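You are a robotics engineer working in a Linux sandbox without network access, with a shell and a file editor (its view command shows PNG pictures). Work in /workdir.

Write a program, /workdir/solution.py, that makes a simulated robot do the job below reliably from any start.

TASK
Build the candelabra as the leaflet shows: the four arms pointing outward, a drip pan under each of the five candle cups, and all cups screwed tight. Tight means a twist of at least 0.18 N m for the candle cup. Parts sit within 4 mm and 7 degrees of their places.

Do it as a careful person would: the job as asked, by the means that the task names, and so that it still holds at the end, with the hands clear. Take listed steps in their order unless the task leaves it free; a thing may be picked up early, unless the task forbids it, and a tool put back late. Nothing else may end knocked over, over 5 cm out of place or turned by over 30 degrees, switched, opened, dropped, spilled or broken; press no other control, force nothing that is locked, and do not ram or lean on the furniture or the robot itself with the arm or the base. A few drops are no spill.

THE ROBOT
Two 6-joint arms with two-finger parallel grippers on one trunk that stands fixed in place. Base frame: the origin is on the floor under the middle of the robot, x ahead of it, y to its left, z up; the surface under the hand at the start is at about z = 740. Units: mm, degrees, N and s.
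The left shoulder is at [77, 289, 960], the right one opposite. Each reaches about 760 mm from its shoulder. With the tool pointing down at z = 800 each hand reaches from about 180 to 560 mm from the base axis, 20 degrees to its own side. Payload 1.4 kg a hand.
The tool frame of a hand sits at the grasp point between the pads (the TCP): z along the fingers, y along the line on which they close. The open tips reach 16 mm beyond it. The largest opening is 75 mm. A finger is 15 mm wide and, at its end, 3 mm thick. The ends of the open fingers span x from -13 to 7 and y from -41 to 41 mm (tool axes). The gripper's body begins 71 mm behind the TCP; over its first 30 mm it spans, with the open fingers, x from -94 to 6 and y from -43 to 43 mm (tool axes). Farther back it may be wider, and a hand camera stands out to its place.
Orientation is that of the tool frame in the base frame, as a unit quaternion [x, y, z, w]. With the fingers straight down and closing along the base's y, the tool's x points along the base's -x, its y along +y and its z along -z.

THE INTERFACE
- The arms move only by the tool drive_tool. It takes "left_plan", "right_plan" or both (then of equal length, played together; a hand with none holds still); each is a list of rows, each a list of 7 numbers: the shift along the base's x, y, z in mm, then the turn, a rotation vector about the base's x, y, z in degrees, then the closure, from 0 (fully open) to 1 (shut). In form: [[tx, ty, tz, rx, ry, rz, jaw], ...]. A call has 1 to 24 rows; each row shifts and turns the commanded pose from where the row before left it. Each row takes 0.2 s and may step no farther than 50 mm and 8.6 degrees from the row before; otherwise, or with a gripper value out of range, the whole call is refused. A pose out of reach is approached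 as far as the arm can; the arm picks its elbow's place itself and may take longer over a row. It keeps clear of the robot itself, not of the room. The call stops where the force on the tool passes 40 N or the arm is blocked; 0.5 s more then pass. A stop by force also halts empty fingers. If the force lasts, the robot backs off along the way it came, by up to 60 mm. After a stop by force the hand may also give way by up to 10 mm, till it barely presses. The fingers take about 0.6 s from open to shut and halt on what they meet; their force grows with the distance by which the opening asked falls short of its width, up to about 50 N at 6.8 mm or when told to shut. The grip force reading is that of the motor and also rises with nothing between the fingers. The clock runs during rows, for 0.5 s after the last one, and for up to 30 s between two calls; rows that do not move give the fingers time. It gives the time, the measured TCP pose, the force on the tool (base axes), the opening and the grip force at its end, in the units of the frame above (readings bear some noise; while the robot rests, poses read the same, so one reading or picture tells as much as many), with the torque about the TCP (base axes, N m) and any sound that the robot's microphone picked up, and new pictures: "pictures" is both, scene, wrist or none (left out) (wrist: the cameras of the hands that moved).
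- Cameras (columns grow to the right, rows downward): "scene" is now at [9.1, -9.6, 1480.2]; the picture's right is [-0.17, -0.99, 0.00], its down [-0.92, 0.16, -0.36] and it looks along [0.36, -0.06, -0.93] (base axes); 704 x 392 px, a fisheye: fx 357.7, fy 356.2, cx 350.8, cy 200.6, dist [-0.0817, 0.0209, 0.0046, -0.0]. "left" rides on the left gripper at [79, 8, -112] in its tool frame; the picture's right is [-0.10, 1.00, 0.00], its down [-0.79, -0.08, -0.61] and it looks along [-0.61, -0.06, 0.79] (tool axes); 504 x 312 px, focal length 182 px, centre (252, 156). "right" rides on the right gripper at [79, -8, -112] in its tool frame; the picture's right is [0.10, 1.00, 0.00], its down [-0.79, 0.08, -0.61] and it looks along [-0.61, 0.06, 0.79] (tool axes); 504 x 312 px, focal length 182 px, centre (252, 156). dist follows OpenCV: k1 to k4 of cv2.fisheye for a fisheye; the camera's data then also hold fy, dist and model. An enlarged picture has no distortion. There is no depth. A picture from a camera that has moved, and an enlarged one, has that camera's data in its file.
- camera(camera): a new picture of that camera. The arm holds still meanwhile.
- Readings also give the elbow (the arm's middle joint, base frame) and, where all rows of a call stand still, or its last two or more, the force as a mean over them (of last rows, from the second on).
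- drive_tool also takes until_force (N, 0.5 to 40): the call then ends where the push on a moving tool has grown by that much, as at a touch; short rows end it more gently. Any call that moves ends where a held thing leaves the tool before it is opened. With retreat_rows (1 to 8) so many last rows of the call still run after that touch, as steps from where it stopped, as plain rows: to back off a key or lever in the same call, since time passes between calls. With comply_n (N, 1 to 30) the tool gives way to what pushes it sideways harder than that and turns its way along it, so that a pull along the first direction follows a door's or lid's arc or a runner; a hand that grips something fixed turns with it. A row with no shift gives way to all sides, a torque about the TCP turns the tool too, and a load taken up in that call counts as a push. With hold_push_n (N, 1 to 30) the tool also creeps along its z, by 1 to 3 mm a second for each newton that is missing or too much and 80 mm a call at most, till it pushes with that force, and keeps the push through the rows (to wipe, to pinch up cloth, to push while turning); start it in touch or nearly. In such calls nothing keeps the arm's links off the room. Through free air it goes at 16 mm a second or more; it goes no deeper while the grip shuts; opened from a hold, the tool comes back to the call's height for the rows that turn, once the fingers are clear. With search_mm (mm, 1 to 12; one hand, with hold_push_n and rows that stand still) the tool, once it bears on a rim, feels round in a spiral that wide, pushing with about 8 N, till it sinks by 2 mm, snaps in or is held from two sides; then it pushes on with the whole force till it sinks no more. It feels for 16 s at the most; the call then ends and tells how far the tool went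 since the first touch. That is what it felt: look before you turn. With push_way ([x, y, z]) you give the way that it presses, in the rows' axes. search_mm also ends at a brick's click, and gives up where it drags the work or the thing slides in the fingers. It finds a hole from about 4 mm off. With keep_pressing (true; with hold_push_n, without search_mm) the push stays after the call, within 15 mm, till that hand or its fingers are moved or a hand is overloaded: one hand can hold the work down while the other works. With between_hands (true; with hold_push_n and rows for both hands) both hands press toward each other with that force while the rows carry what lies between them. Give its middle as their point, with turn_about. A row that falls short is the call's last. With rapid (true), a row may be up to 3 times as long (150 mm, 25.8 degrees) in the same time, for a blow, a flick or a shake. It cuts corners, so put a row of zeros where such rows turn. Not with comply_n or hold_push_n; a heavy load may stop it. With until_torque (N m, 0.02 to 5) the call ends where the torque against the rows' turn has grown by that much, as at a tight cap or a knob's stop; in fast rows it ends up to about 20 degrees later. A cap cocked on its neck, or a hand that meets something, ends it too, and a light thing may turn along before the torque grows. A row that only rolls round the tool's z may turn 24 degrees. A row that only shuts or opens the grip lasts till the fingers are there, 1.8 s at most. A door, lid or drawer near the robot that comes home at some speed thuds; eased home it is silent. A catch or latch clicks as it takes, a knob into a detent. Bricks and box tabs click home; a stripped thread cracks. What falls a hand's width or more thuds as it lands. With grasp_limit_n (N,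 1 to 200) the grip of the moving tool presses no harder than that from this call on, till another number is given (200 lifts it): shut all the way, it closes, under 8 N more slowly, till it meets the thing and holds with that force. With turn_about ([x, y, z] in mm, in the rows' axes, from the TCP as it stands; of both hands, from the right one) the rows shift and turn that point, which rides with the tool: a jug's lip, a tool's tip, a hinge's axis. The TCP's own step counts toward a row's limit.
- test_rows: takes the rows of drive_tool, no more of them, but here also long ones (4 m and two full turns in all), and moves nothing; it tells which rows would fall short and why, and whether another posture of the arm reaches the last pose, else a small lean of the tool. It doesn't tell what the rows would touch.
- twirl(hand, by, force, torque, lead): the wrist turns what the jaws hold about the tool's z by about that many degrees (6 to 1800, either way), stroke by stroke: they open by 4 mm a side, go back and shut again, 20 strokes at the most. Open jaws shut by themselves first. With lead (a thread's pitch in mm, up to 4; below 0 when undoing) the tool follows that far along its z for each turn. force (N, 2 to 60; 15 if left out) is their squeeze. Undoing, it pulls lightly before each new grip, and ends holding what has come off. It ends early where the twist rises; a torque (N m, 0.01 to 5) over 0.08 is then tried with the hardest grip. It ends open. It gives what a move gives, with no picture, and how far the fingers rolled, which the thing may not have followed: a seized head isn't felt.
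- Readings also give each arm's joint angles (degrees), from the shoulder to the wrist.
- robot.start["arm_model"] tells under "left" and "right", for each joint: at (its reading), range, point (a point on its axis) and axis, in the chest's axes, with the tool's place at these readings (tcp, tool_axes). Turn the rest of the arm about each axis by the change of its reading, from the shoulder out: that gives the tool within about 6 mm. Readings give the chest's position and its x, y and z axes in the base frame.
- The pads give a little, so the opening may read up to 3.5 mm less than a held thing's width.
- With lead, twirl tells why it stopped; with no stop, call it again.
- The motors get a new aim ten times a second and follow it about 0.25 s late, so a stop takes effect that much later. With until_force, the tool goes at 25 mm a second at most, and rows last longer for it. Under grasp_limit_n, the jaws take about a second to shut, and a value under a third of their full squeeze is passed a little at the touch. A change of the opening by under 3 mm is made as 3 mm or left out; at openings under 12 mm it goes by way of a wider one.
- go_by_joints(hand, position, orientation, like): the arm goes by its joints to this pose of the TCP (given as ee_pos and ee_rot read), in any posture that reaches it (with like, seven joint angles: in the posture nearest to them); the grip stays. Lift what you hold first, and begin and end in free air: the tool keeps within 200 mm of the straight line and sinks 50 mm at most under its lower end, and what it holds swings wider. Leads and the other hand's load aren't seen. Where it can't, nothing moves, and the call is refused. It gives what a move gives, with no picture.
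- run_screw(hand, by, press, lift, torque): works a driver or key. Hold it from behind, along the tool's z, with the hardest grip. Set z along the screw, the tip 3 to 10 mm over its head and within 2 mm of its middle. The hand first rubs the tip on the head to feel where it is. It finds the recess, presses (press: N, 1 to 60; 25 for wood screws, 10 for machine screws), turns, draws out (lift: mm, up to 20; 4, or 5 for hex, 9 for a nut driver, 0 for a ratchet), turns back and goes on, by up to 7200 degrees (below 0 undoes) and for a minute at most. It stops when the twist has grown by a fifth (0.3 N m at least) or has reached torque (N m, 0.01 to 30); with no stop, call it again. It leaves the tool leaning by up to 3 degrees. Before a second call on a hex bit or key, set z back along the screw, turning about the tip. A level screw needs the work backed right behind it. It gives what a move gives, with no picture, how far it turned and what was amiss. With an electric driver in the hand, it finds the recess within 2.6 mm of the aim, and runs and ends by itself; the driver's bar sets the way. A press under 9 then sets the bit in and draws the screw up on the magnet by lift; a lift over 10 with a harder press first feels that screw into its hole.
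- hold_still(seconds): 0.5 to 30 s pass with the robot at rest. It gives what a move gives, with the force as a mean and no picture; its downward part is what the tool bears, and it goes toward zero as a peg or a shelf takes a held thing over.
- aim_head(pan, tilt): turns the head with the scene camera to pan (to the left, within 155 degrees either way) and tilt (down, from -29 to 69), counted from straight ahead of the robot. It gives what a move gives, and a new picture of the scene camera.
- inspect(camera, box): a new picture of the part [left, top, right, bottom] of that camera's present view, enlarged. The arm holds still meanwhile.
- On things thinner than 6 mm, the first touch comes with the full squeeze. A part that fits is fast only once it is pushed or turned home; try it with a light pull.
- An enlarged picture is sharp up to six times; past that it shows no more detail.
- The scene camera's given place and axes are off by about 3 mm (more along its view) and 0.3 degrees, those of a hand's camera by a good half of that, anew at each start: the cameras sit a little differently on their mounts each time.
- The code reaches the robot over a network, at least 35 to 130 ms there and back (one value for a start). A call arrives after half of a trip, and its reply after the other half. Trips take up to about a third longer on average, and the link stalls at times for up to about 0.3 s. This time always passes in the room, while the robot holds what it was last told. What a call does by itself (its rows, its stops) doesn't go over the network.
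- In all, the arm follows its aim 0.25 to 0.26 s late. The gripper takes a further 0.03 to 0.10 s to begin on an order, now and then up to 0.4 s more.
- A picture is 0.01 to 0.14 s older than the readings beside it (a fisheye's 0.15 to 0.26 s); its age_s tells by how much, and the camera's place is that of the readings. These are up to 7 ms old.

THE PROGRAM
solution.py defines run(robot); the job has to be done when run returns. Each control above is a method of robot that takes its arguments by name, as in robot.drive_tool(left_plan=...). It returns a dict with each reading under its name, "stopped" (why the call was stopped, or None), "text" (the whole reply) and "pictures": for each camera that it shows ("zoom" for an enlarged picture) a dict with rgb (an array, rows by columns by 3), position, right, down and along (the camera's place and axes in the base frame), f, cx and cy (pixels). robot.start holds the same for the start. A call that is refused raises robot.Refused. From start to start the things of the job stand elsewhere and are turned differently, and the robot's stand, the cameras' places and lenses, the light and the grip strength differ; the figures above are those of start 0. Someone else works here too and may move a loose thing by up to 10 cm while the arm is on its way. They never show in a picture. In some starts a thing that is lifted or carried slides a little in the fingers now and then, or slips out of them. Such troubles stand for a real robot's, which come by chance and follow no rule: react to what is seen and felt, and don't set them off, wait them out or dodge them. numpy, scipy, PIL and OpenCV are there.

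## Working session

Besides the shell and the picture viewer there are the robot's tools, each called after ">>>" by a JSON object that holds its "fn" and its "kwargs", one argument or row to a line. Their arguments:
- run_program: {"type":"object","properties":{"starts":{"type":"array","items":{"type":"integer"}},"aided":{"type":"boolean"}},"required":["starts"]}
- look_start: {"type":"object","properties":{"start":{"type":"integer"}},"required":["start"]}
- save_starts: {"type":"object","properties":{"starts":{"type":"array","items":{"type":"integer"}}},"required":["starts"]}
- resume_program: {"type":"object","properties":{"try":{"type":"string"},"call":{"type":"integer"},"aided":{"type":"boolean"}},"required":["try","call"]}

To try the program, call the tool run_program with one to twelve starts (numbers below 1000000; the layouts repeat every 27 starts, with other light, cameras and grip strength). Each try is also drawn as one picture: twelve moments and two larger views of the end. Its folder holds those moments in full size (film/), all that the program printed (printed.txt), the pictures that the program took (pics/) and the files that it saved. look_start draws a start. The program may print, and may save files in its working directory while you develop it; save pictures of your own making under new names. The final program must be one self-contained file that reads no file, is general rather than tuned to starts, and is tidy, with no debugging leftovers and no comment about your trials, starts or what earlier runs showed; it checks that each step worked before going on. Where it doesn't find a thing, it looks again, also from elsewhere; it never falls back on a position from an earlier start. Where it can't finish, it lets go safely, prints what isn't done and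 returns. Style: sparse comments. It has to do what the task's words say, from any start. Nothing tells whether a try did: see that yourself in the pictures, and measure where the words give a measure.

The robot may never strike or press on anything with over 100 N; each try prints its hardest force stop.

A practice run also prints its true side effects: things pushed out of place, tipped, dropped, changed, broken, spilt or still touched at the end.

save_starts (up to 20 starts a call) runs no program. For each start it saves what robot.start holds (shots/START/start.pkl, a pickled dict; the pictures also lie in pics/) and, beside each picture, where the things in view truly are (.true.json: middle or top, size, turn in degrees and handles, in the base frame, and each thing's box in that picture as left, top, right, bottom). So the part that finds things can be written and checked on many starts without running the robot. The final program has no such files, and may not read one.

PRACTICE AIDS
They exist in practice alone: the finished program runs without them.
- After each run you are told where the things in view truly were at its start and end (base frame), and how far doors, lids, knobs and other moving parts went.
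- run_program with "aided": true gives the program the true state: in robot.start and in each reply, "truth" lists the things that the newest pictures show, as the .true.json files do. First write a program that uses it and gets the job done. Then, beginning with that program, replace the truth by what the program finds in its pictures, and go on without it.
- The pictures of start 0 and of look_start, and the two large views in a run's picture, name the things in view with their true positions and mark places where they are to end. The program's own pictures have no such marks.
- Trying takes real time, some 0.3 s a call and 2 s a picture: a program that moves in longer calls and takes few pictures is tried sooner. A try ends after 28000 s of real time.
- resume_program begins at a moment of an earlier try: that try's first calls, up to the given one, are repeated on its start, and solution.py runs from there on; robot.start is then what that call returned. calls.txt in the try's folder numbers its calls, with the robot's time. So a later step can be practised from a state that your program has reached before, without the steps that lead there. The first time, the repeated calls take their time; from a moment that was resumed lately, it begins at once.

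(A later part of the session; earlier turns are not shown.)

```bash
cd /workdir/dev; cat parts.py world.py
```

```text
PROFILES = {
    "foot": [(0, 0), (57.9, 0), (57.9, 4.5), (54.5, 7.4), (46.4, 14), (30, 18), (16.3, 23.4), (10.6, 28.1), (13, 29.1),
             (13.9, 34), (2.82, 34), (2.82, 178.6), (1.95, 180), (0, 180)],
    "stem": [(4.5, 0), (12, 0), (12, 3), (8.4, 5.5), (14, 13.4), (15.2, 17.1), (14.6, 21), (13.6, 26.5), (8.5, 36.3),
             (8.8, 38), (10.9, 41.9), (11, 45), (3.3, 45), (3.3, 1.2), (4.5, 0)],
    "bead": [(4, 0), (10, 0), (16.2, 3.3), (17.5, 5.3), (17.5, 12.7), (16.2, 14.7), (10, 18), (3.3, 18), (3.3, 0.9), (4, 0)],
    "hub": [(3.3, 0), (22.7, 0), (22.9, 2.5), (23.15, 4.3), (23.15, 21.7), (22.9, 23.5), (22.7, 26), (3.3, 26), (3.3, 0)],
    "neck": [(4.5, 0), (19.5, 0), (19.5, 2.9), (9.5, 7.6), (9.2, 10.6), (11.1, 16.5), (10.7, 19), (7.1, 28.5), (9, 33),
             (9, 36), (3.3, 36), (3.3, 1), (4.5, 0)],
    "pan": [(4.5, 0), (13.5, 0), (22.9, 4), (24, 12.7), (22.1, 12.7), (20.7, 4.7), (3.4, 4.7), (3.4, 0.8), (4.5, 0)],
    "cup": [(0, 11), (3.2, 11), (3.2, 1.2), (4.1, 0), (9, 0), (9, 2.7), (8, 5.6), (12.9, 13.3), (13, 28.2), (14.3, 30.7),
            (14.5, 33), (10.7, 33), (10.1, 15.4), (0, 15.4)],
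}
SOCKET, STUD = 14.4, 62.3
FINIAL = [(0, 0), (2.9, 0), (4.1, 4), (2.1, 9.1), (3, 16.8), (7.9, 25.9), (8, 33.8), (7, 36.4), (8.5, 40), (2.86, 40),
          (2.86, 50.5), (2, 52), (0, 52)]
SCROLL = [(9, 28), (16.9, 27.4), (22.4, 23.2), (29.4, 15.7), (39.2, 13.7), (47.6, 14.4), (57, 22.8)]
CURL = [(18.4, 27.8), (26.2, 32.2), (33.5, 30.7), (37.2, 27), (36, 22.5), (33.2, 21.5)]
# Sections of a finger in tool axes: z, front x, back x, inner and outer y from the pad.
FINGER = np.array([(-66, 6.3, -93, 4.2, 26), (-51, 6.3, -82, 4.2, 23), (-39, 6.3, -59.3, 3.5, 18.4), (-24, 6.6, -44.4, 2.4, 11.3),
                   (-9, 6.2, -25.7, 0.5, 6.8), (7, 6.2, -12.1, 0, 4.2), (14.4, 6, -4.5, 0, 2.8), (16, 5, -3, 0, 2.5)])


def finger(side):
    rings = np.array([[(a, side * o, z), (b, side * o, z), (b, side * i, z), (a, side * i, z)] for z, a, b, i, o in FINGER[2:-1]])
    shape = Shape([np.concatenate([rings, rings[-1:].mean(1, keepdims=True).repeat(4, 1)])[:, ::side]], crease=60)
    shape.half[:] = 0
    return shape


def make_shapes():
    extra = {"bead": [lathe([(10.02, 17.9), (10, 18), (9, 18)])],
             "hub": [pocket(4.22, 4.22, 26, 3, SOCKET * i, SOCKET * j) for i, j in ((1, 0), (0, 1), (-1, 0), (0, -1))]}
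    shapes = {kind: turned(profile, extra.get(kind, ())) for kind, profile in PROFILES.items()}
    peg = prism([(0, 0, 0), (2.9, 2.9, 0), (4, 4, 1.5), (4, 4, 24), (0, 0, 24)])
    shapes["arm"] = Shape([lathe(FINIAL, STUD, 32), peg, block(6.3, 4, 24, 31.4, 2.5), tube(SCROLL, 3.6), tube(CURL, 1.8, 12)])
    shapes["rack"] = Shape([block(50, 80, 0, 18), *(pocket(37.5, 4.5, 18, 3, 0, y) for y in (-60, -20, 20, 60))])
    shapes["rack"].cloud = np.vstack([shapes["rack"].cloud, np.mgrid[-48:49:4, -78:79:4, 18:19].reshape(3, -1).T])
    return shapes


SHAPES = make_shapes()


TABLE = 740.0


def lever(r, origin, pivot):
    """Takes a shift and turn given in the axes r about the origin to base axes about the pivot."""
    h = np.zeros((6, 6))
    h[:3, :3] = h[3:, 3:] = r
    h[:3, 3:] = np.cross(r.T, pivot - origin).T
    return h


class Belief:
    """One Gaussian over the errors in the poses of all hands, cameras and things."""

    def __init__(self):
        self.cov, self.bodies = np.zeros((0, 0)), []

    def add(self, body, cov):
        self.bodies.append(body)
        self.cov = block_diag(self.cov, cov)
        return slice(len(self.cov) - len(cov), len(self.cov))

    def fade(self, slot, keep, noise):
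        self.cov[slot] *= keep
        self.cov[:, slot] *= keep
        self.cov[slot, slot] += noise

    def update(self, h, info, evidence):
        """Takes in a measurement of h @ errors, given in information form."""
        gain = self.cov @ h.T @ np.linalg.inv(np.eye(6) + info @ h @ self.cov @ h.T)
        self.cov -= gain @ info @ h @ self.cov
        self.cov = (self.cov + self.cov.T) / 2
        change = gain @ evidence
        for body in self.bodies:
            body.correct(change[body.slot])


class Body:
    """Something with an uncertain pose relative to its parent, or to the base."""

    def __init__(self, belief, parent, local, cov, middle=(0, 0, 0)):
        self.belief, self.parent, self.local, self.middle = belief, parent, local, np.array(middle, float)
        self.slot = belief.add(self, cov)

    @property
    def pose(self):
        return self.parent.pose @ self.local if self.parent else self.local

    @property
    def centre(self):
        return apply(self.pose, self.middle)

    def put(self, parent, local, cov):
        self.parent, self.local = parent, local
        self.belief.fade(self.slot, 0, cov)

    def loosen(self, cov):
        self.belief.fade(self.slot, 1, cov)

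    def twist(self, pivot):
        h = self.parent.twist(pivot) if self.parent else np.zeros((6, len(self.belief.cov)))
        h[:, self.slot] += lever(self.parent.pose[:3, :3] if self.parent else np.eye(3), self.centre, pivot)
        return h

    def correct(self, x):
        self.local = shifted(x, apply(self.local, self.middle)) @ self.local


class Thing(Body):
    def __init__(self, belief, kind, local, cov):
        self.kind, self.shape, self.built = kind, SHAPES[kind], False
        super().__init__(belief, None, local, cov, self.shape.middle)

    @property
    def cloud(self):
        return apply(self.pose, self.shape.cloud)


class Camera(Body):
    def __init__(self, robot, belief, name, parent, local, cov):
        super().__init__(belief, parent, local, cov)
        self.robot, self.name, self.lens = robot, name, robot.start["pictures"][name]
        self.size = np.array(self.lens["rgb"].shape[1::-1])
        self.frame = self.size[[0, 0]] if name == "scene" else self.size

    def pixels(self, p):
        x, lens = apply(inv(self.pose), p), self.lens
        if lens.get("model") != "fisheye":
            return x[:, :2] / np.maximum(x[:, 2:], 1) * lens["f"] + [lens["cx"], lens["cy"]]
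        r = np.hypot(x[:, :1], x[:, 1:2]) + 1e-9
        a = np.arctan2(r, x[:, 2:])
        a = a * np.polyval([*lens["dist"][::-1], 1], a * a)
        return x[:, :2] / r * a * [lens["f"], lens["fy"]] + [lens["cx"], lens["cy"]]

    def enlarge(self, low, high):
        picture = self.robot.inspect(camera=self.name, box=np.round(np.r_[low, high]).astype(int).tolist())["pictures"]["zoom"]
        if self.name == "scene":
            self.parent.local = camera_pose(picture)
        return picture

    def view(self, points, margin):
        """An enlarged picture of the points with a margin in mm."""
        u = np.clip(self.pixels(points), 0, self.size)
        margin *= self.lens["f"] / np.linalg.norm(points.mean(0) - self.pose[:3, 3])
        least = self.frame[1] / 12
        aspect = self.frame / self.frame[1]
        half = np.minimum(aspect * max(((np.ptp(u, axis=0) / 2 + margin) / aspect).max(), least), self.size / 2)
        middle = np.clip((u.min(0) + u.max(0)) / 2, half, self.size - half)
        picture = self.enlarge(middle - half, middle + half)
        return View(picture["rgb"], self, picture["f"], picture["cx"], picture["cy"])

    def panorama(self, points, zoom):
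        """One large picture of the points, pieced together from enlarged ones."""
        u, tile, f = np.clip(self.pixels(points), 0, self.size), self.frame / zoom, self.lens["f"] * zoom * 0.95
        low = np.minimum(u.min(0), self.size - tile)
        high = np.maximum(u.max(0) - tile, low)
        corners = [np.linspace(a, b, int(np.ceil((b - a) / (0.9 * t))) + 1) for a, b, t in zip(low, high, tile)]
        tiles = [self.enlarge(c, c + tile) for c in map(np.array, itertools.product(*corners))]
        origins = [-np.array([t["cx"], t["cy"]]) * f / t["f"] for t in tiles]
        first = np.min(origins, 0)
        size = np.max([o + self.frame * f / t["f"] for o, t in zip(origins, tiles)], 0) - first
        canvas = np.zeros((int(size[1]), int(size[0]), 3), np.uint8)
        for origin, t in zip(origins, tiles):
            k = f / t["f"]
            warp = np.c_[k * np.eye(2), origin - first + (k - 1) / 2]
            layer = cv2.warpAffine(np.maximum(t["rgb"], 1), warp, canvas.shape[1::-1], flags=cv2.INTER_NEAREST)
            old, new = canvas[::4, ::4].reshape(-1, 3), layer[::4, ::4].reshape(-1, 3)
            shared = (np.minimum(old, new).min(1) > 8) & (np.maximum(old, new).max(1) < 180)
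            gain = old[shared].mean(0) / new[shared].mean(0) if shared.sum() > 50 else np.ones(3)
            cv2.warpAffine(cv2.transform(t["rgb"], np.diag(gain)), warp, canvas.shape[1::-1], canvas, borderMode=cv2.BORDER_TRANSPARENT)
        return View(canvas, self, f, *-first)
```

```bash
cd /workdir/dev; cat plans.py; cat dj.py rec.py
```

```text
# Where the pads take a part: x and z on it, how far the tips go past that, its width, their turn from its y, and a cost.
GRIPS = {
    "foot": [(0, 112, 13, 5.6, 0, 0), (0, 135, 13, 5.6, 0, 3), (0, 160, 13, 5.6, 0, 8)],
    "stem": [(0, 18, 10, 30.4, 0, 0)], "bead": [(0, 11, 7, 35, 0, 0)], "hub": [(0, 15, 10, 46.3, 0, 0)],
    "neck": [(0, 16.5, 7, 22.2, 0, 0)], "pan": [(0, 12, 7.5, 48, 0, 0)], "cup": [(0, 25, 12, 29, 0, 0)],
    "arm": [(32, 15, 9, 7.2, 0, 0.5), (26, 18, 11, 7.2, 0, 0), (39, 14, 8, 7.2, 0, 1.5), (21, 23, 12, 7.2, 0, 0),
            (0, 17, 8, 8, 90, 9), *((STUD, 33, 8, 16, turn, 8) for turn in range(0, 180, 30))],
}
LEANS = {"foot": 38, "stem": 40, "bead": 32, "hub": 22, "arm": 22, "neck": 20, "pan": 15, "cup": 12}
TURNS = np.arange(0, 360, 10)
SPINS = np.array([pose(rz(turn), 0) for turn in TURNS])
ROD = 180.0

# A goal's ways are rows of poses that a part passes through, each beginning with its last.
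Goal = namedtuple("Goal", "ways costs")
Choice = namedtuple("Choice", "cost index opening")
Plan = namedtuple("Plan", "cost hand tool width opening index", defaults=[None] * 5)


def aligned(t, axis):
    """The pose turned the least so that its z lies along the axis."""
    c = np.cross(t[:3, 2], axis)
    size = np.linalg.norm(c) + 1e-9
    return pose(rot(c / size * np.arctan2(size, t[:3, 2] @ axis)) @ t[:3, :3], t[:3, 3])


def swung(t, about, deg):
    return about @ pose(rz(deg), 0) @ inv(about) @ t


def standoff(t, height=62):
    return moved(t, height * (UP - 0.6 * t[..., :3, 2] * [1, 1, 0]))


def approach(tools):
    return np.stack([standoff(tools, height) for height in (0, 20, 40, 62)], -3)


def levelled(shape, r):
    """A part resting at the origin, upright if it nearly is so."""
    t = aligned(pose(r, 0), UP) if r[2, 2] > 0.9 else pose(r, 0)
    return moved(t, -np.r_[apply(t, shape.middle)[:2], apply(t, shape.p)[:, 2].min()])


def grasp_pose(contact, past, across, lean):
    """The tool pose that closes along across, with the contact mid-pad and the tips that far below it."""
    c, s = np.cos(np.radians(lean)), np.sin(np.radians(lean))
    depth = (past - c - 4 * abs(s)) / (c + 0.35 * s)
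    x = np.cross(UP, across) / np.linalg.norm(across[:2])
    r = np.array([x, across, np.cross(x, across)]).T @ ry(-lean)
    return pose(r, contact - r @ [1 - 0.35 * depth, 0, 15 - depth]) if depth > 2.5 else None


def grasps(thing):
    """Ways to take a thing, cheapest first: a cost, tool poses alike but for a turn about its axis, and a width."""
    t, cloud, found = thing.pose, thing.cloud, []
    standing = abs(t[2, 2]) > 0.8
    spins = t @ SPINS @ inv(t) if standing and thing.shape.round else np.eye(4)[None]
    for x, z, past, width, turn, cost in GRIPS[thing.kind]:
        across = t[:3, :3] @ rz(turn)[1] if standing or not thing.shape.round else np.cross(t[:3, 2], UP)
        across = across / np.linalg.norm(across)
        if abs(across[2]) > 0.6:
            continue
        for side, lean, (depth, extra) in itertools.product((1, -1)[:1 + (len(spins) == 1)], range(-40, 56, 5),
                                                            ((past, 0), (6.4, 3), (4.5, 7))):
            tool = grasp_pose(apply(t, np.array([x, 0, z])), depth, side * across, lean)
            if tool is not None and lean >= -15 - 25 * (not standing) and hand_gap(tool, cloud, width, width) > -1.2:
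                awkward = abs(lean - LEANS[thing.kind]) / 6 if standing else abs(lean) / 20 + 10 * abs(across[2])
                found.append((cost + extra + awkward, spins @ tool, width))
    return sorted(found, key=lambda g: g[0])


def clearance(at, points, narrow, wide, most=8):
    """How far the hand would be from the points and the table; only its tips may come close to that."""
    heights = hand_corners(at, wide)[:, 2] - TABLE
    tips, body = heights[:64].min(), heights[64:].min()
    return min(hand_gap(at, points, narrow, wide, most), 3 * tips - 5, tips + 4, body - 6)


def effort(hand, ways, spare=1.0):
    """How awkward the ways, each a row of tool poses, are for the joints; ways that failed count as such."""
    q = hand.joints_for(ways)
    room = hand.chain.room(q).min(1)
    costs = 0.6 * np.maximum(14 - room, 0) + np.maximum(SWAYING + 10 - q[:, 0, 2], 0) / 4 + np.abs(q[:, 0, 5]) / 40
    for t in hand.spurned:
        near = np.linalg.norm(ways[:, 0, :2, 3] - t[:2, 3], axis=1) < 50
        costs += 4 * (near & ((ways[:, 0, :3, :3] * t[:3, :3]).sum((1, 2)) > 2.9))
    return np.where(room > 4 * spare, costs, np.inf)


def cheapest(hand, ways, costs, points, width, loaded, bound=np.inf, spare=1.0):
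    """The way that best leaves room for the joints and the hand, and the opening for it."""
    best = Choice(bound, None, None)
    if np.min(costs) >= bound:
        return best
    costs = costs + effort(hand, ways, spare)
    for i in np.argsort(costs):
        if costs[i] >= best.cost:
            break
        for slack in (16, 10):
            gap = slack / 2
            for at in ways[i]:
                if gap > 1.5 * spare:
                    gap = min(gap, clearance(at, points, width + slack * (not loaded), width + slack))
            if gap > 1.5 * spare and costs[i] + 48 / gap - 6 < best.cost:
                best = Choice(costs[i] + 48 / gap - 6, i, width + slack)
            if gap >= 5:
                break
    return best


class Seat:
    """A part's place on another one; it begins to go on at the height entry."""

    def __init__(self, kind, parent, place, entry):
        self.kind, self.parent, self.place, self.entry, self.thing = kind, parent, place, entry, None

    @property
    def pose(self):
        return self.parent.pose @ self.place

    def offset(self, thing):
        """How far the thing is beside and above the seat, and its tilt."""
        t = inv(self.pose) @ thing.pose
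        return np.linalg.norm(t[:2, 3]), t[2, 3], np.degrees(np.arccos(min(t[2, 2], 1)))

    def goal(self):
        ways, costs = [], []
        for turn in [0] if self.kind == "arm" else TURNS:
            t = self.pose @ pose(rz(turn), 0)
            # A part on the rod may slide the last of its way; a cup gets its first turn.
            for drop in np.arange(0, np.clip(self.entry - 30, 1, 65), 8):
                ways.append([raised(t, h) for h in np.linspace(drop, self.entry + 30, 4)]
                            + [raised(swung(t, t, deg), h) for deg, h in ((-25, 0), (-50, 0), (-50, 36)) if self.kind == "cup"])
                # The hub's sockets lie best on the diagonals.
                costs.append(drop / 8 + (self.kind == "hub") * abs(bearing(t[:3, 0]) % 90 - 45) / 6)
        return Goal(np.array(ways), np.array(costs))
import traceback
DBG=open('dbg.txt','w'); _print=builtins.print
def print(*a): _print(*a,file=DBG,flush=True)
_Job=Job
class Cap(Exception): pass
class Job(_Job):
    def say(s,*a): print('%d t%.0f'%(s.robot.n,s.robot.clock),*a)
    def match(s,view,body,group,others=(),prior=None,least=.5):
        f=_Job.match(s,view,body,group,others,prior,least)
        print('     m',s.robot.n,view.camera.name,getattr(body,'kind','fingers')+'+'*(len(group)>1),'q%.2f n%.0f'%(f.quality,f.support),f.x[:3],np.degrees(f.x[3:]),'' if f.good else 'BAD')
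        if s.robot.n>s.robot.left:
            view.im=draw(view,[(a,f.move@b) for a,b in group] if not f.good else [(a,body.pose@inv(group[0][1])@b) for a,b in group] if len(group)==1 else [(a,f.move@b) for a,b in group],others,getattr(view,'im',None),col=(0,0,255) if f.good else (255,0,255)) if not f.good or len(group)>1 else (setattr(view,'at',view.camera.pose) or draw(view,[(body.shape,body.pose)],others,getattr(view,'im',None)))
            cv2.imwrite('v%04d.jpg'%s.robot.n,view.im,[1,85])
        return f
    def persist(s,step,*a):
        def f(*a):
            if len(s.notes)>9 or s.robot.n>1900 or time.time()-T0>6500: raise Cap()
            try: return step(*a)
            except (Failed,s.robot.Refused) as e: s.say('TROUBLE',str(e)[:200],[f.name for f in traceback.extract_tb(e.__traceback__)][1:]); s.notes.append('%d %s'%(s.robot.n,str(e)[:40])); raise
        return _Job.persist(s,f,*a)
    notes=[]
    def recover(s):
        try: _Job.recover(s)
        except Failed as e: s.say('TROUBLE in recover',e,[f.name for f in traceback.extract_tb(e.__traceback__)][1:]); raise
    def take_stock(s,v):
        _Job.take_stock(s,v); s.say('stock',[(t.kind,*t.centre.round().astype(int).tolist(),round(float(t.pose[2,2]),2)) for t in s.things if not t.parent])
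    def begin(s): _Job.begin(s); s.say('site',s.site,[h.error[:6].round(1) for h in s.hands])
    def take(s,t,p):
        s.say('TAKE',t.kind,t.centre.round(),p.hand.side,'lean %.0f head %.0f cost %.1f open %.0f'%(np.degrees(np.arccos(-p.tool[2,2])),bearing(p.tool[:3,1])-90,p.cost,p.opening))
        try: _Job.take(s,t,p)
        finally: s.say('  width',p.hand.width,p.width,p.hand.force)
    def rematch(s,v,t):
        a=t.pose; _Job.rematch(s,v,t); s.say('  rematch',t.kind,gap_between(a,t.pose))
    def travel(s,h,g,*a):
        print('     travel',h.side,g[:3,3].round()); _Job.travel(s,h,g,*a)
    def put_down(s,h,g): s.say('PUT',h.held.kind); _Job.put_down(s,h,g)
    def measure(s,h,seat,t,d):
        o=_Job.measure(s,h,seat,t,d); c=s.relative(t,seat.parent,t.pose[:3,3])[1]
        s.say('  measure',np.array(o) if o else None,seat.pose[:3,:3]@(inv(seat.pose)@t.pose)[:3,3],'sd',np.sqrt(np.diag(c)[:3]),'F',h.force,'w',h.width); return o
    def insert(s,h,seat):
        s.say('INSERT',seat.kind,seat.pose[:3,3].round()); h.seat=seat
        try: return _Job.insert(s,h,seat)
        finally: s.say('  inserted',np.array(seat.offset(h.held)),h.force); h.seat=None
    def stroke(s,c):
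        h,T=_Job.stroke(s,c); s.say('SCREW',h.side,'lean %.0f span %.0f'%(np.degrees(np.arccos(-T[0][2,2])),gap_between(T[0],T[1])[1]*(len(T)-1))); return h,T
    def drive(s,h,rows,height):
        r=_Job.drive(s,h,rows,height); s.say('  drive',r,'h %.1f'%height,*map(np.array,s.record)); return r
_play=Hand.play
def play(s,rows,**k):
    r=_play(s,rows,**k); seat=getattr(s,'seat',None)
    print('     p',s.robot.n,s.side[0],len(rows),s.pose[:3,3].round(1),'st',s.strain.round(1),'F',s.force,'T',s.torque[2],'w',s.width,'el %.0f'%s.q[2],*(['off',seat.pose[:3,:3]@(inv(seat.pose)@s.held.pose)[:3,3]] if seat and s.held else []))
    return r
Hand.play=play
_run=run
def run(robot):
    robot=Rec(robot)
    try: _run(robot)
    except Cap: print('CAP'); _print('CAP')
    except Exception: print(traceback.format_exc()); _print('CRASH')
    finally:
        dump(); _print('calls',robot.n,'clock %.0f'%robot.clock,len(Job.notes),'troubles')


import pickle, time, json, builtins
TM=[]; T0=time.time(); REPLAY=None
def seq(fn):
    with open(fn,'rb') as f:
        while True:
            try: yield pickle.load(f)
            except EOFError: return
def strip(r):
    r=dict(r); r['pictures']={k:{a:(b if a!='rgb' else cv2.imencode('.png',b[...,::-1])[1]) for a,b in p.items()} for k,p in (r.get('pictures') or {}).items()}; return r
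def unstrip(r):
    r=dict(r); r['pictures']={k:{a:(b if a!='rgb' else cv2.imdecode(b,1)[...,::-1].copy()) for a,b in p.items()} for k,p in r['pictures'].items()}; return r
class Rec:
    def __init__(s,robot):
        s.r=robot; s.Refused=robot.Refused; s.n=0; s.clock=0; s.f=open('log.seq','wb'); s.left=0; s.start=robot.start
        if REPLAY: s.old=seq('/workdir/runs/%s/log.seq'%REPLAY[0]); s.left=REPLAY[1]; s.start=unstrip(next(s.old)[2])
        pickle.dump(('start',{},strip(s.start)),s.f)
    def __getattr__(s,name):
        def g(**kw):
            t0=time.time(); c0=s.clock
            if s.n<s.left:
                e=next(s.old); r=unstrip(e[2]); assert e[0]==name,(s.n,name,e[0])
            else: r=getattr(s.r,name)(**kw); TM.append((name,time.time()-t0,r.get('clock',c0)-c0))
            s.n+=1; s.clock=r.get('clock',s.clock); s.last=r; pickle.dump((name,kw,strip(r)),s.f); s.f.flush()
            if r.get('stopped'): print('   STOP',s.n,name,r['stopped'][:150])
            if 'heard' in r: print('   HEARD',s.n,r['heard'])
            return r
        return g
def dump():
    print('real %.0f cpu %.0f'%(time.time()-T0,time.process_time()),{n:(sum(a==n for a,_,_ in TM),round(sum(b for a,b,_ in TM if a==n)),round(sum(c for a,_,c in TM if a==n))) for n in {a for a,_,_ in TM}})
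np.set_printoptions(suppress=True,precision=2,linewidth=170)
def draw(view,group,others=(),im=None,k=1.0,col=(0,0,255)):
    if im is None: im=cv2.resize(view.rgb[...,::-1],None,fx=k,fy=k,interpolation=cv2.INTER_CUBIC)
    p,d,l=view.edges(group,others)
    for a,b in zip(view.project(p-d*l[:,None]*.25),view.project(p+d*l[:,None]*.25)):
        cv2.line(im,tuple(int(v) for v in ((a+.5)*k-.5)*16),tuple(int(v) for v in ((b+.5)*k-.5)*16),col,1,cv2.LINE_AA,4)
    return im
```

```bash
cd /workdir/dev; cat bench.py
```

```text
AREA = np.array([(x, y, TABLE) for x in (180, 470, 800) for y in (-760, 0, 760)])
PLATFORM = np.mgrid[110:161:50, -415:416:18, 865:894:28].reshape(3, -1).T.astype(float)
HEIGHTS = TABLE + np.array([0, 90, 130, 180, 230, 270, 310, 350])
Route = namedtuple("Route", "lack readings poses")


class Failed(Exception):
    pass


def placed(things):
    return [(t.shape, t.pose) for t in things]


def walls(table):
    """Points over the table's far and side edges."""
    corners = cv2.boxPoints(cv2.minAreaRect(table[:, :2].astype(np.float32)))
    edges = sorted(zip(corners, np.roll(corners, 1, 0)), key=lambda e: e[0][0] + e[1][0])[1:]
    return np.array([(*p, z) for a, b in edges for p in np.linspace(a, b, 36) for z in np.arange(TABLE, TABLE + 330, 35)])


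class Space:
    """Tells how far a hand and its load would be from the points and the table."""

    def __init__(self, hand, points):
        self.load = apply(hand.held.local, hand.held.shape.cloud) if hand.held else None
        self.points, self.tree = points, cKDTree(points)

    def gap(self, at, narrow, wide, most=26):
        least = clearance(at, self.points, narrow, wide, most)
        if self.load is None:
            return least
        load = apply(at, self.load)
        return min(least, load[:, 2].min() - TABLE, self.tree.query(load, distance_upper_bound=most)[0].min())


class Bench:
    """The robot and what it knows of the table."""

    def __init__(self, robot):
        self.robot, self.belief, self.things = robot, Belief(), []
        self.hands = [Hand(robot, self.belief, side) for side in ("left", "right")]
        self.head = Body(self.belief, None, camera_pose(robot.start["pictures"]["scene"]), spread(0, 0))
        self.scene = Camera(robot, self.belief, "scene", self.head, np.eye(4), spread([2.5, 2.5, 4], 0.3))
        self.table, self.leaflet, self.fixtures, self.site = None, None, PLATFORM, np.array([345, 0, TABLE])

    def other(self, hand):
        return self.hands[hand is self.hands[0]]

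    def loose(self, *kinds):
        return [t for t in self.things if not t.parent and t.kind in (kinds or GRIPS)]

    def inside(self, p):
        """How far a point is within the table's edge."""
        return cv2.pointPolygonTest(self.table[:, :2].astype(np.float32), (float(p[0]), float(p[1])), True)

    def blind(self, points, view):
        return np.any([h.covers(points, view.at[:3, 3], h.camera is view.camera) for h in self.hands], 0)

    def picture(self, camera, points, margin):
        view = camera.view(points, margin)
        view.blind = self.blind
        return view

    def relative(self, body, other, pivot):
        h = body.twist(pivot) - other.twist(pivot)
        return h, h @ self.belief.cov @ h.T

    def match(self, view, body, group, others=(), prior=None, least=0.5):
        """Lays a body's shapes over a picture; a good fit corrects it and the camera."""
        view.at, pivot = view.camera.pose, body.centre
        h, cov = self.relative(body, view.camera, pivot)
        prior = 1.5 * cov + spread(0.4, 0.4) if prior is None else prior
        fit = locate([view], group, pivot, prior, others)
        fit.good = fit.quality > least and fit.support > 4 and fit.x @ np.linalg.solve(prior, fit.x) < 30
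        if fit.good:
            sharp = np.linalg.inv(fit.cov)
            info = sharp - np.linalg.inv(prior)
            # Errors of the shape and of the edges do not average out, least of all in depth.
            trust = 1 / (1 + np.trace(info[:3, :3]) * (0.1 ** 2 + (0.3 / view.scale(pivot)) ** 2) / 2)
            depth = np.r_[pivot - view.at[:3, 3], 0, 0, 0] * 0.2 / max(shape.radius for shape, _ in group)
            damp = trust * np.linalg.inv(np.eye(6) + trust * info @ np.outer(depth, depth))
            self.belief.update(h, damp @ info, damp @ sharp @ fit.x)
        return fit

    def see(self, view, thing, prior=None, whole=False):
        parts = [t for t in self.things if t is thing or whole and t.built]
        return self.match(view, thing, placed(parts), placed(t for t in self.things if t not in parts), prior).good

    def look(self, camera, thing, margin=10):
        return self.see(self.picture(camera, thing.cloud, margin), thing)

    def rematch(self, view, thing):
        """Tries the other ways in which a loose thing may rest about its place."""
        shape, others = thing.shape, placed(t for t in self.things if t is not thing)
        by_rack = any(np.linalg.norm(rack.cloud - thing.centre, axis=1).min() < 35 for rack in self.loose("rack"))
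        tries = [(pose(rz(turn), [*thing.centre[:2], z]) @ rest, doubt + spread([4, 4, 1], 0)) for kind, rest, doubt, turns in USUAL + ODD
                 if kind == thing.kind for turn in turns for z in (TABLE, TABLE + 18)[:1 + by_rack]]
        tries.append((thing.pose, PROPPED))
        fits = [locate([view], [(shape, t)], apply(t, shape.middle), doubt, others, 1) for t, doubt in tries]
        ranks = np.array([fit.quality * min(1, fit.support / 15) for fit in fits])
        best = np.argmax(ranks)
        if ranks[best] > max(0.55, ranks[-1] + 0.04):
            thing.put(None, fits[best].move @ tries[best][0], tries[best][1])

    def calibrate(self, hand):
        """Finds how the hand's camera sits from its view of the fingers."""
        group = [(finger(s), hand.pose @ pose(np.eye(3), [0, s * hand.width / 2, 0])) for s in (1, -1)]
        view = hand.camera.view(np.vstack([apply(t, shape.cloud) for shape, t in group]), 2)
        self.match(view, hand, group, least=0.4)

    def take_stock(self, view):
        """Checks the known things against a large picture, and adds or moves them to fit it."""
        finder = Finder(view)
        if self.table is None:
            self.table, self.leaflet = finder.furniture()
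            self.fixtures = np.vstack([PLATFORM, self.leaflet, walls(self.table)])
        finder.prepare(self.table, self.leaflet)
        unseen = [t for t in self.things if not t.parent and not self.see(view, t)]
        gone = [t for t in unseen if finder.gone(t.shape, t.pose)]
        found = finder.search([(t.kind, t.pose) for t in self.things if t not in unseen])
        racks = [s.pose for s in found if s.kind == "rack"] + [t.pose for t in self.loose("rack")]
        for kind, t, doubt, _ in sorted(found, key=lambda s: -s.rank):
            if kind == "arm" and any((np.abs(apply(inv(r) @ t, SHAPES[kind].cloud)[:, :2]) < [51, 81]).all(1).any() for r in racks):
                doubt = PROPPED
            vague = doubt + spread([30, 30, 0], 0)
            alike = [u for u in unseen if u.kind == kind]
            if sum(u.kind == kind for u in self.things) < COUNTS[kind] and not any(np.linalg.norm(u.pose[:3, 3] - t[:3, 3]) < 30 for u in alike):
                thing = Thing(self.belief, kind, t, vague)
                self.things.append(thing)
            elif alike:
                thing = min(alike, key=lambda u: np.linalg.norm(u.pose[:3, 3] - t[:3, 3]) - 100 * (u in gone))
                unseen.remove(thing)
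                thing.put(None, pose(thing.pose[:3, :3], t[:3, 3]) if thing.built else t, vague)
            else:
                continue
            if not self.match(view, thing, placed([thing]), placed(u for u in self.things if u is not thing), doubt, 0.35).good:
                thing.put(None, thing.local, doubt)
        self.things = [t for t in self.things if t.built or t not in unseen or t not in gone]

    def survey(self):
        for hand in sorted(self.hands, key=lambda h: np.linalg.norm(h.pose[:2, 3] - self.site[:2])):
            self.retire(hand, self.posts(hand)[-1])
        self.head.local = camera_pose(self.robot.aim_head(pan=0, tilt=60)["pictures"]["scene"])
        self.take_stock(self.scene.panorama(AREA, 4))

    def posts(self, hand):
        """Where an idle hand may wait and watch the work; the last is out of everything's way."""
        return [*(pose(tool_rot(-52 * hand.sign, 47), self.site + [x, y * hand.sign, z])
                  for x, y, z in ((-50, 255, 245), (-85, 295, 295))),
                pose(tool_rot(18 * hand.sign, 45), [240, 370 * hand.sign, TABLE + 410])]

    def retire(self, hand, post):
        if gap_between(hand.pose, post)[0] > 20:
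            points = np.vstack([self.obstacles(), apply(self.other(hand).pose, SHELL)])
            if hand.follow(self.route(hand, post, points, OPEN).readings, 45, 8.4, OPEN):
                raise Failed("a move was stopped")

    def park(self, hand, busy=()):
        """Sends an idle hand to the nearest post that is clear of the other hand's poses."""
        for post in self.posts(hand):
            points = apply(post, SHELL)
            gaps = [hand_gap(at, points, 0, OPEN) for at in [self.other(hand).pose, *busy]]
            if min(hand_gap(post, self.fixtures, 0, OPEN), *gaps) > 5:
                break
        self.retire(hand, post)

    def obstacles(self, skip=None):
        return np.vstack([self.fixtures, *(t.cloud for t in self.things if t is not skip)])

    def route(self, hand, goal, points, opening):
        """The lowest clear way to the goal, or else the one that lacks the least room."""
        end = hand.chain.solve(hand.reading_for(goal))
        if hand.chain.room(end) < -4:
            raise Failed("a pose was out of reach")
        start, space, best = hand.pose, Space(hand, points), Route(np.inf, None, None)
        widths = sorted([hand.width, opening or hand.width])
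        first, last = space.gap(start, hand.width, hand.width), space.gap(goal, *widths)
        for height, inward in itertools.chain(itertools.product(HEIGHTS, [0]), itertools.product(HEIGHTS[::2], [0.12, 0.25])):
            stops = [hand.q, *hand.lifted(start, height, inward), *hand.lifted(goal, height, inward)[::-1], end]
            way = [q for a, b in zip(stops, stops[1:])
                   for q in np.linspace(a, b, int(np.linalg.norm((b - a) / [4.5, 4.5, 5, 8, 8, 8])) + 2)[1:]]
            readings, poses, lack = [hand.chain.forward(q)[0] for q in way], [], 0
            for i, (q, reading) in enumerate(zip(way, readings)):
                at = shifted(hand.error_basis(q) @ hand.error, reading[:3, 3]) @ reading
                wanted = min(25, first - 3 + 0.15 * gap_between(at, start)[0], last - 3 + 0.15 * gap_between(at, goal)[0])
                lack = max(lack, wanted - space.gap(at, *(widths if i >= len(way) // 3 else [hand.width] * 2)))
                poses.append(at)
                if lack >= best.lack:
                    break
            best = min(best, Route(lack, readings, poses), key=lambda route: route.lack)
            if lack <= 0:
                break
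        return best

    def travel(self, hand, goal, opening=None, onward=()):
        """Goes to the goal, with the other hand clear of the way and of the poses that follow."""
        hand.goal = goal
        route = self.route(hand, goal, self.obstacles(hand.held), opening)
        if route.lack > 14:
            raise Failed("no way was clear")
        self.park(self.other(hand), [*route.poses, *onward])
        if hand.follow(route.readings, 45, 8.4, opening) or not hand.settle(goal, 3, 1.5):
            raise Failed("a move was stopped")

    def plan(self, thing, goals):
        """For each goal the cheapest grasp that serves both here and there."""
        best, families, others = [Plan(np.inf)] * len(goals), grasps(thing), self.obstacles(thing)
        every = np.vstack([others, thing.cloud])
        every = every[np.linalg.norm(every - thing.centre, axis=1) < 420]
        for hand in sorted(self.hands, key=lambda h: -h.sign * thing.centre[1]):
            for cost, tools, width in families:
                start = cheapest(hand, approach(tools), cost, every, width, False, max(plan.cost for plan in best))
                for k, goal in enumerate(goals if start.opening else ()):
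                    end = cheapest(hand, goal.ways @ inv(thing.pose) @ tools[0], start.cost + goal.costs, others, width, True, best[k].cost)
                    if end.opening:
                        best[k] = Plan(end.cost, hand, tools[start.index], width, start.opening, end.index)
        return best

    def ending(self, hand, goal):
        """The best way to the goal for what the hand holds: the thing's last pose, and the opening to let go with."""
        end = cheapest(hand, goal.ways @ inv(hand.held.local), goal.costs, self.obstacles(hand.held), hand.grasped, True, spare=0.1)
        if not end.opening:
            raise Failed(f"the {hand.held.kind} was badly held")
        return goal.ways[end.index, 0], end.opening

    def holds(self, hand):
        """Finds anew how the thing sits in the fingers."""
        if hand.width > hand.grasped / 2:
            view = self.picture(hand.camera, hand.held.cloud, 12)
            for doubt in (spread(0.7, 1.5), spread([4, 1, 4], [4, 12, 4])):
                hand.held.loosen(doubt)
                if self.see(view, hand.held):
                    return True
        return False

    def check_hold(self, hand):
        if not self.holds(hand):
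            raise Failed(f"the {hand.held.kind} slipped")

    def sight_loose(self, hand, thing):
        """Finds a thing and its neighbours from above it."""
        view = self.picture(hand.camera, thing.cloud, 35)
        if thing.pose[2, 2] < 0.9 or not self.see(view, thing):
            thing.loosen(spread([6, 6, 0], [0, 0, 8]))
            if not thing.built:
                self.rematch(view, thing)
            if not self.see(view, thing):
                raise Failed(f"the {thing.kind} was not in its place")
        for near in self.things:
            if near is not thing and not near.parent and np.linalg.norm(near.centre - thing.centre) < 50 + near.shape.radius:
                self.see(view, near)

    def take(self, thing, plan):
        """Shuts the fingers on a thing, guided by the hand's camera."""
        hand, then = plan.hand, thing.pose

        def grasp():
            now = thing.pose
            if thing.shape.round:
                now = aligned(pose(then[:3, :3], now[:3, 3]), now[:3, 2])
            tool = now @ inv(then) @ plan.tool
            if gap_between(tool, plan.tool)[1] > 25 or np.isinf(effort(hand, tool[None, None], 0)):
                raise Failed(f"the {thing.kind} was turned")
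            if clearance(tool, self.obstacles(thing), plan.opening, plan.opening) < -0.5:
                raise Failed(f"something was too near the {thing.kind}")
            return tool

        self.travel(hand, standoff(plan.tool), plan.opening, [plan.tool])
        self.sight_loose(hand, thing)
        stopped = hand.move(standoff(grasp(), 45), standoff(grasp(), 18))
        if not self.look(hand.camera, thing, 12):
            self.sight_loose(hand, thing)
        if stopped or hand.move(standoff(grasp(), 14), grasp(), mm=6) or not hand.settle(grasp(), 1.2, 1):
            raise Failed(f"the hand met something by the {thing.kind}")
        local, hand.found = inv(hand.pose) @ thing.pose, thing.pose[:3, :3]
        hand.grip(0, grasp_limit_n=200)
        if not -4.5 < hand.width - plan.width < 3:
            hand.grip(plan.opening)
            raise Failed(f"the fingers missed the {thing.kind}")
        thing.put(hand, local, spread([1.2, 1, 1.2], [1.5, 3, 1.5]))
        hand.held, hand.grasped = thing, plan.width

    def pick(self, thing, plan):
        self.take(thing, plan)
        plan.hand.move(raised(plan.hand.pose, 14), standoff(plan.hand.pose))
        self.check_hold(plan.hand)

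    def release(self, hand, opening, parent, local, doubt, rise):
        thing, hand.held = hand.held, None
        hand.grip(opening)
        thing.put(parent, local, doubt)
        hand.move(raised(hand.pose, rise), mm=16)

    def stand(self, hand, opening):
        """Lets go of a thing that rests on the table, and checks that it stays."""
        thing = hand.held
        local = moved(levelled(thing.shape, thing.pose[:3, :3]), [*thing.centre[:2], TABLE])
        self.release(hand, opening, None, local, ON_TABLE if local[2, 2] > 0.9 else LYING, 50)
        if not self.look(hand.camera, thing, 20):
            raise Failed(f"the {thing.kind} did not stay where it was put")

    def put_down(self, hand, goal):
        """Sets the held thing on the table; by touch alone if it has turned in the fingers."""
        spot, opening = self.ending(hand, goal)
        self.travel(hand, raised(spot, 55) @ inv(hand.held.local))
        if self.holds(hand):
            hand.settle(raised(spot, 6) @ inv(hand.held.local), 1.5, 0.5)
        hand.lower(hand.held.cloud[:, 2].min() - TABLE + 6)
        self.stand(hand, opening)
```

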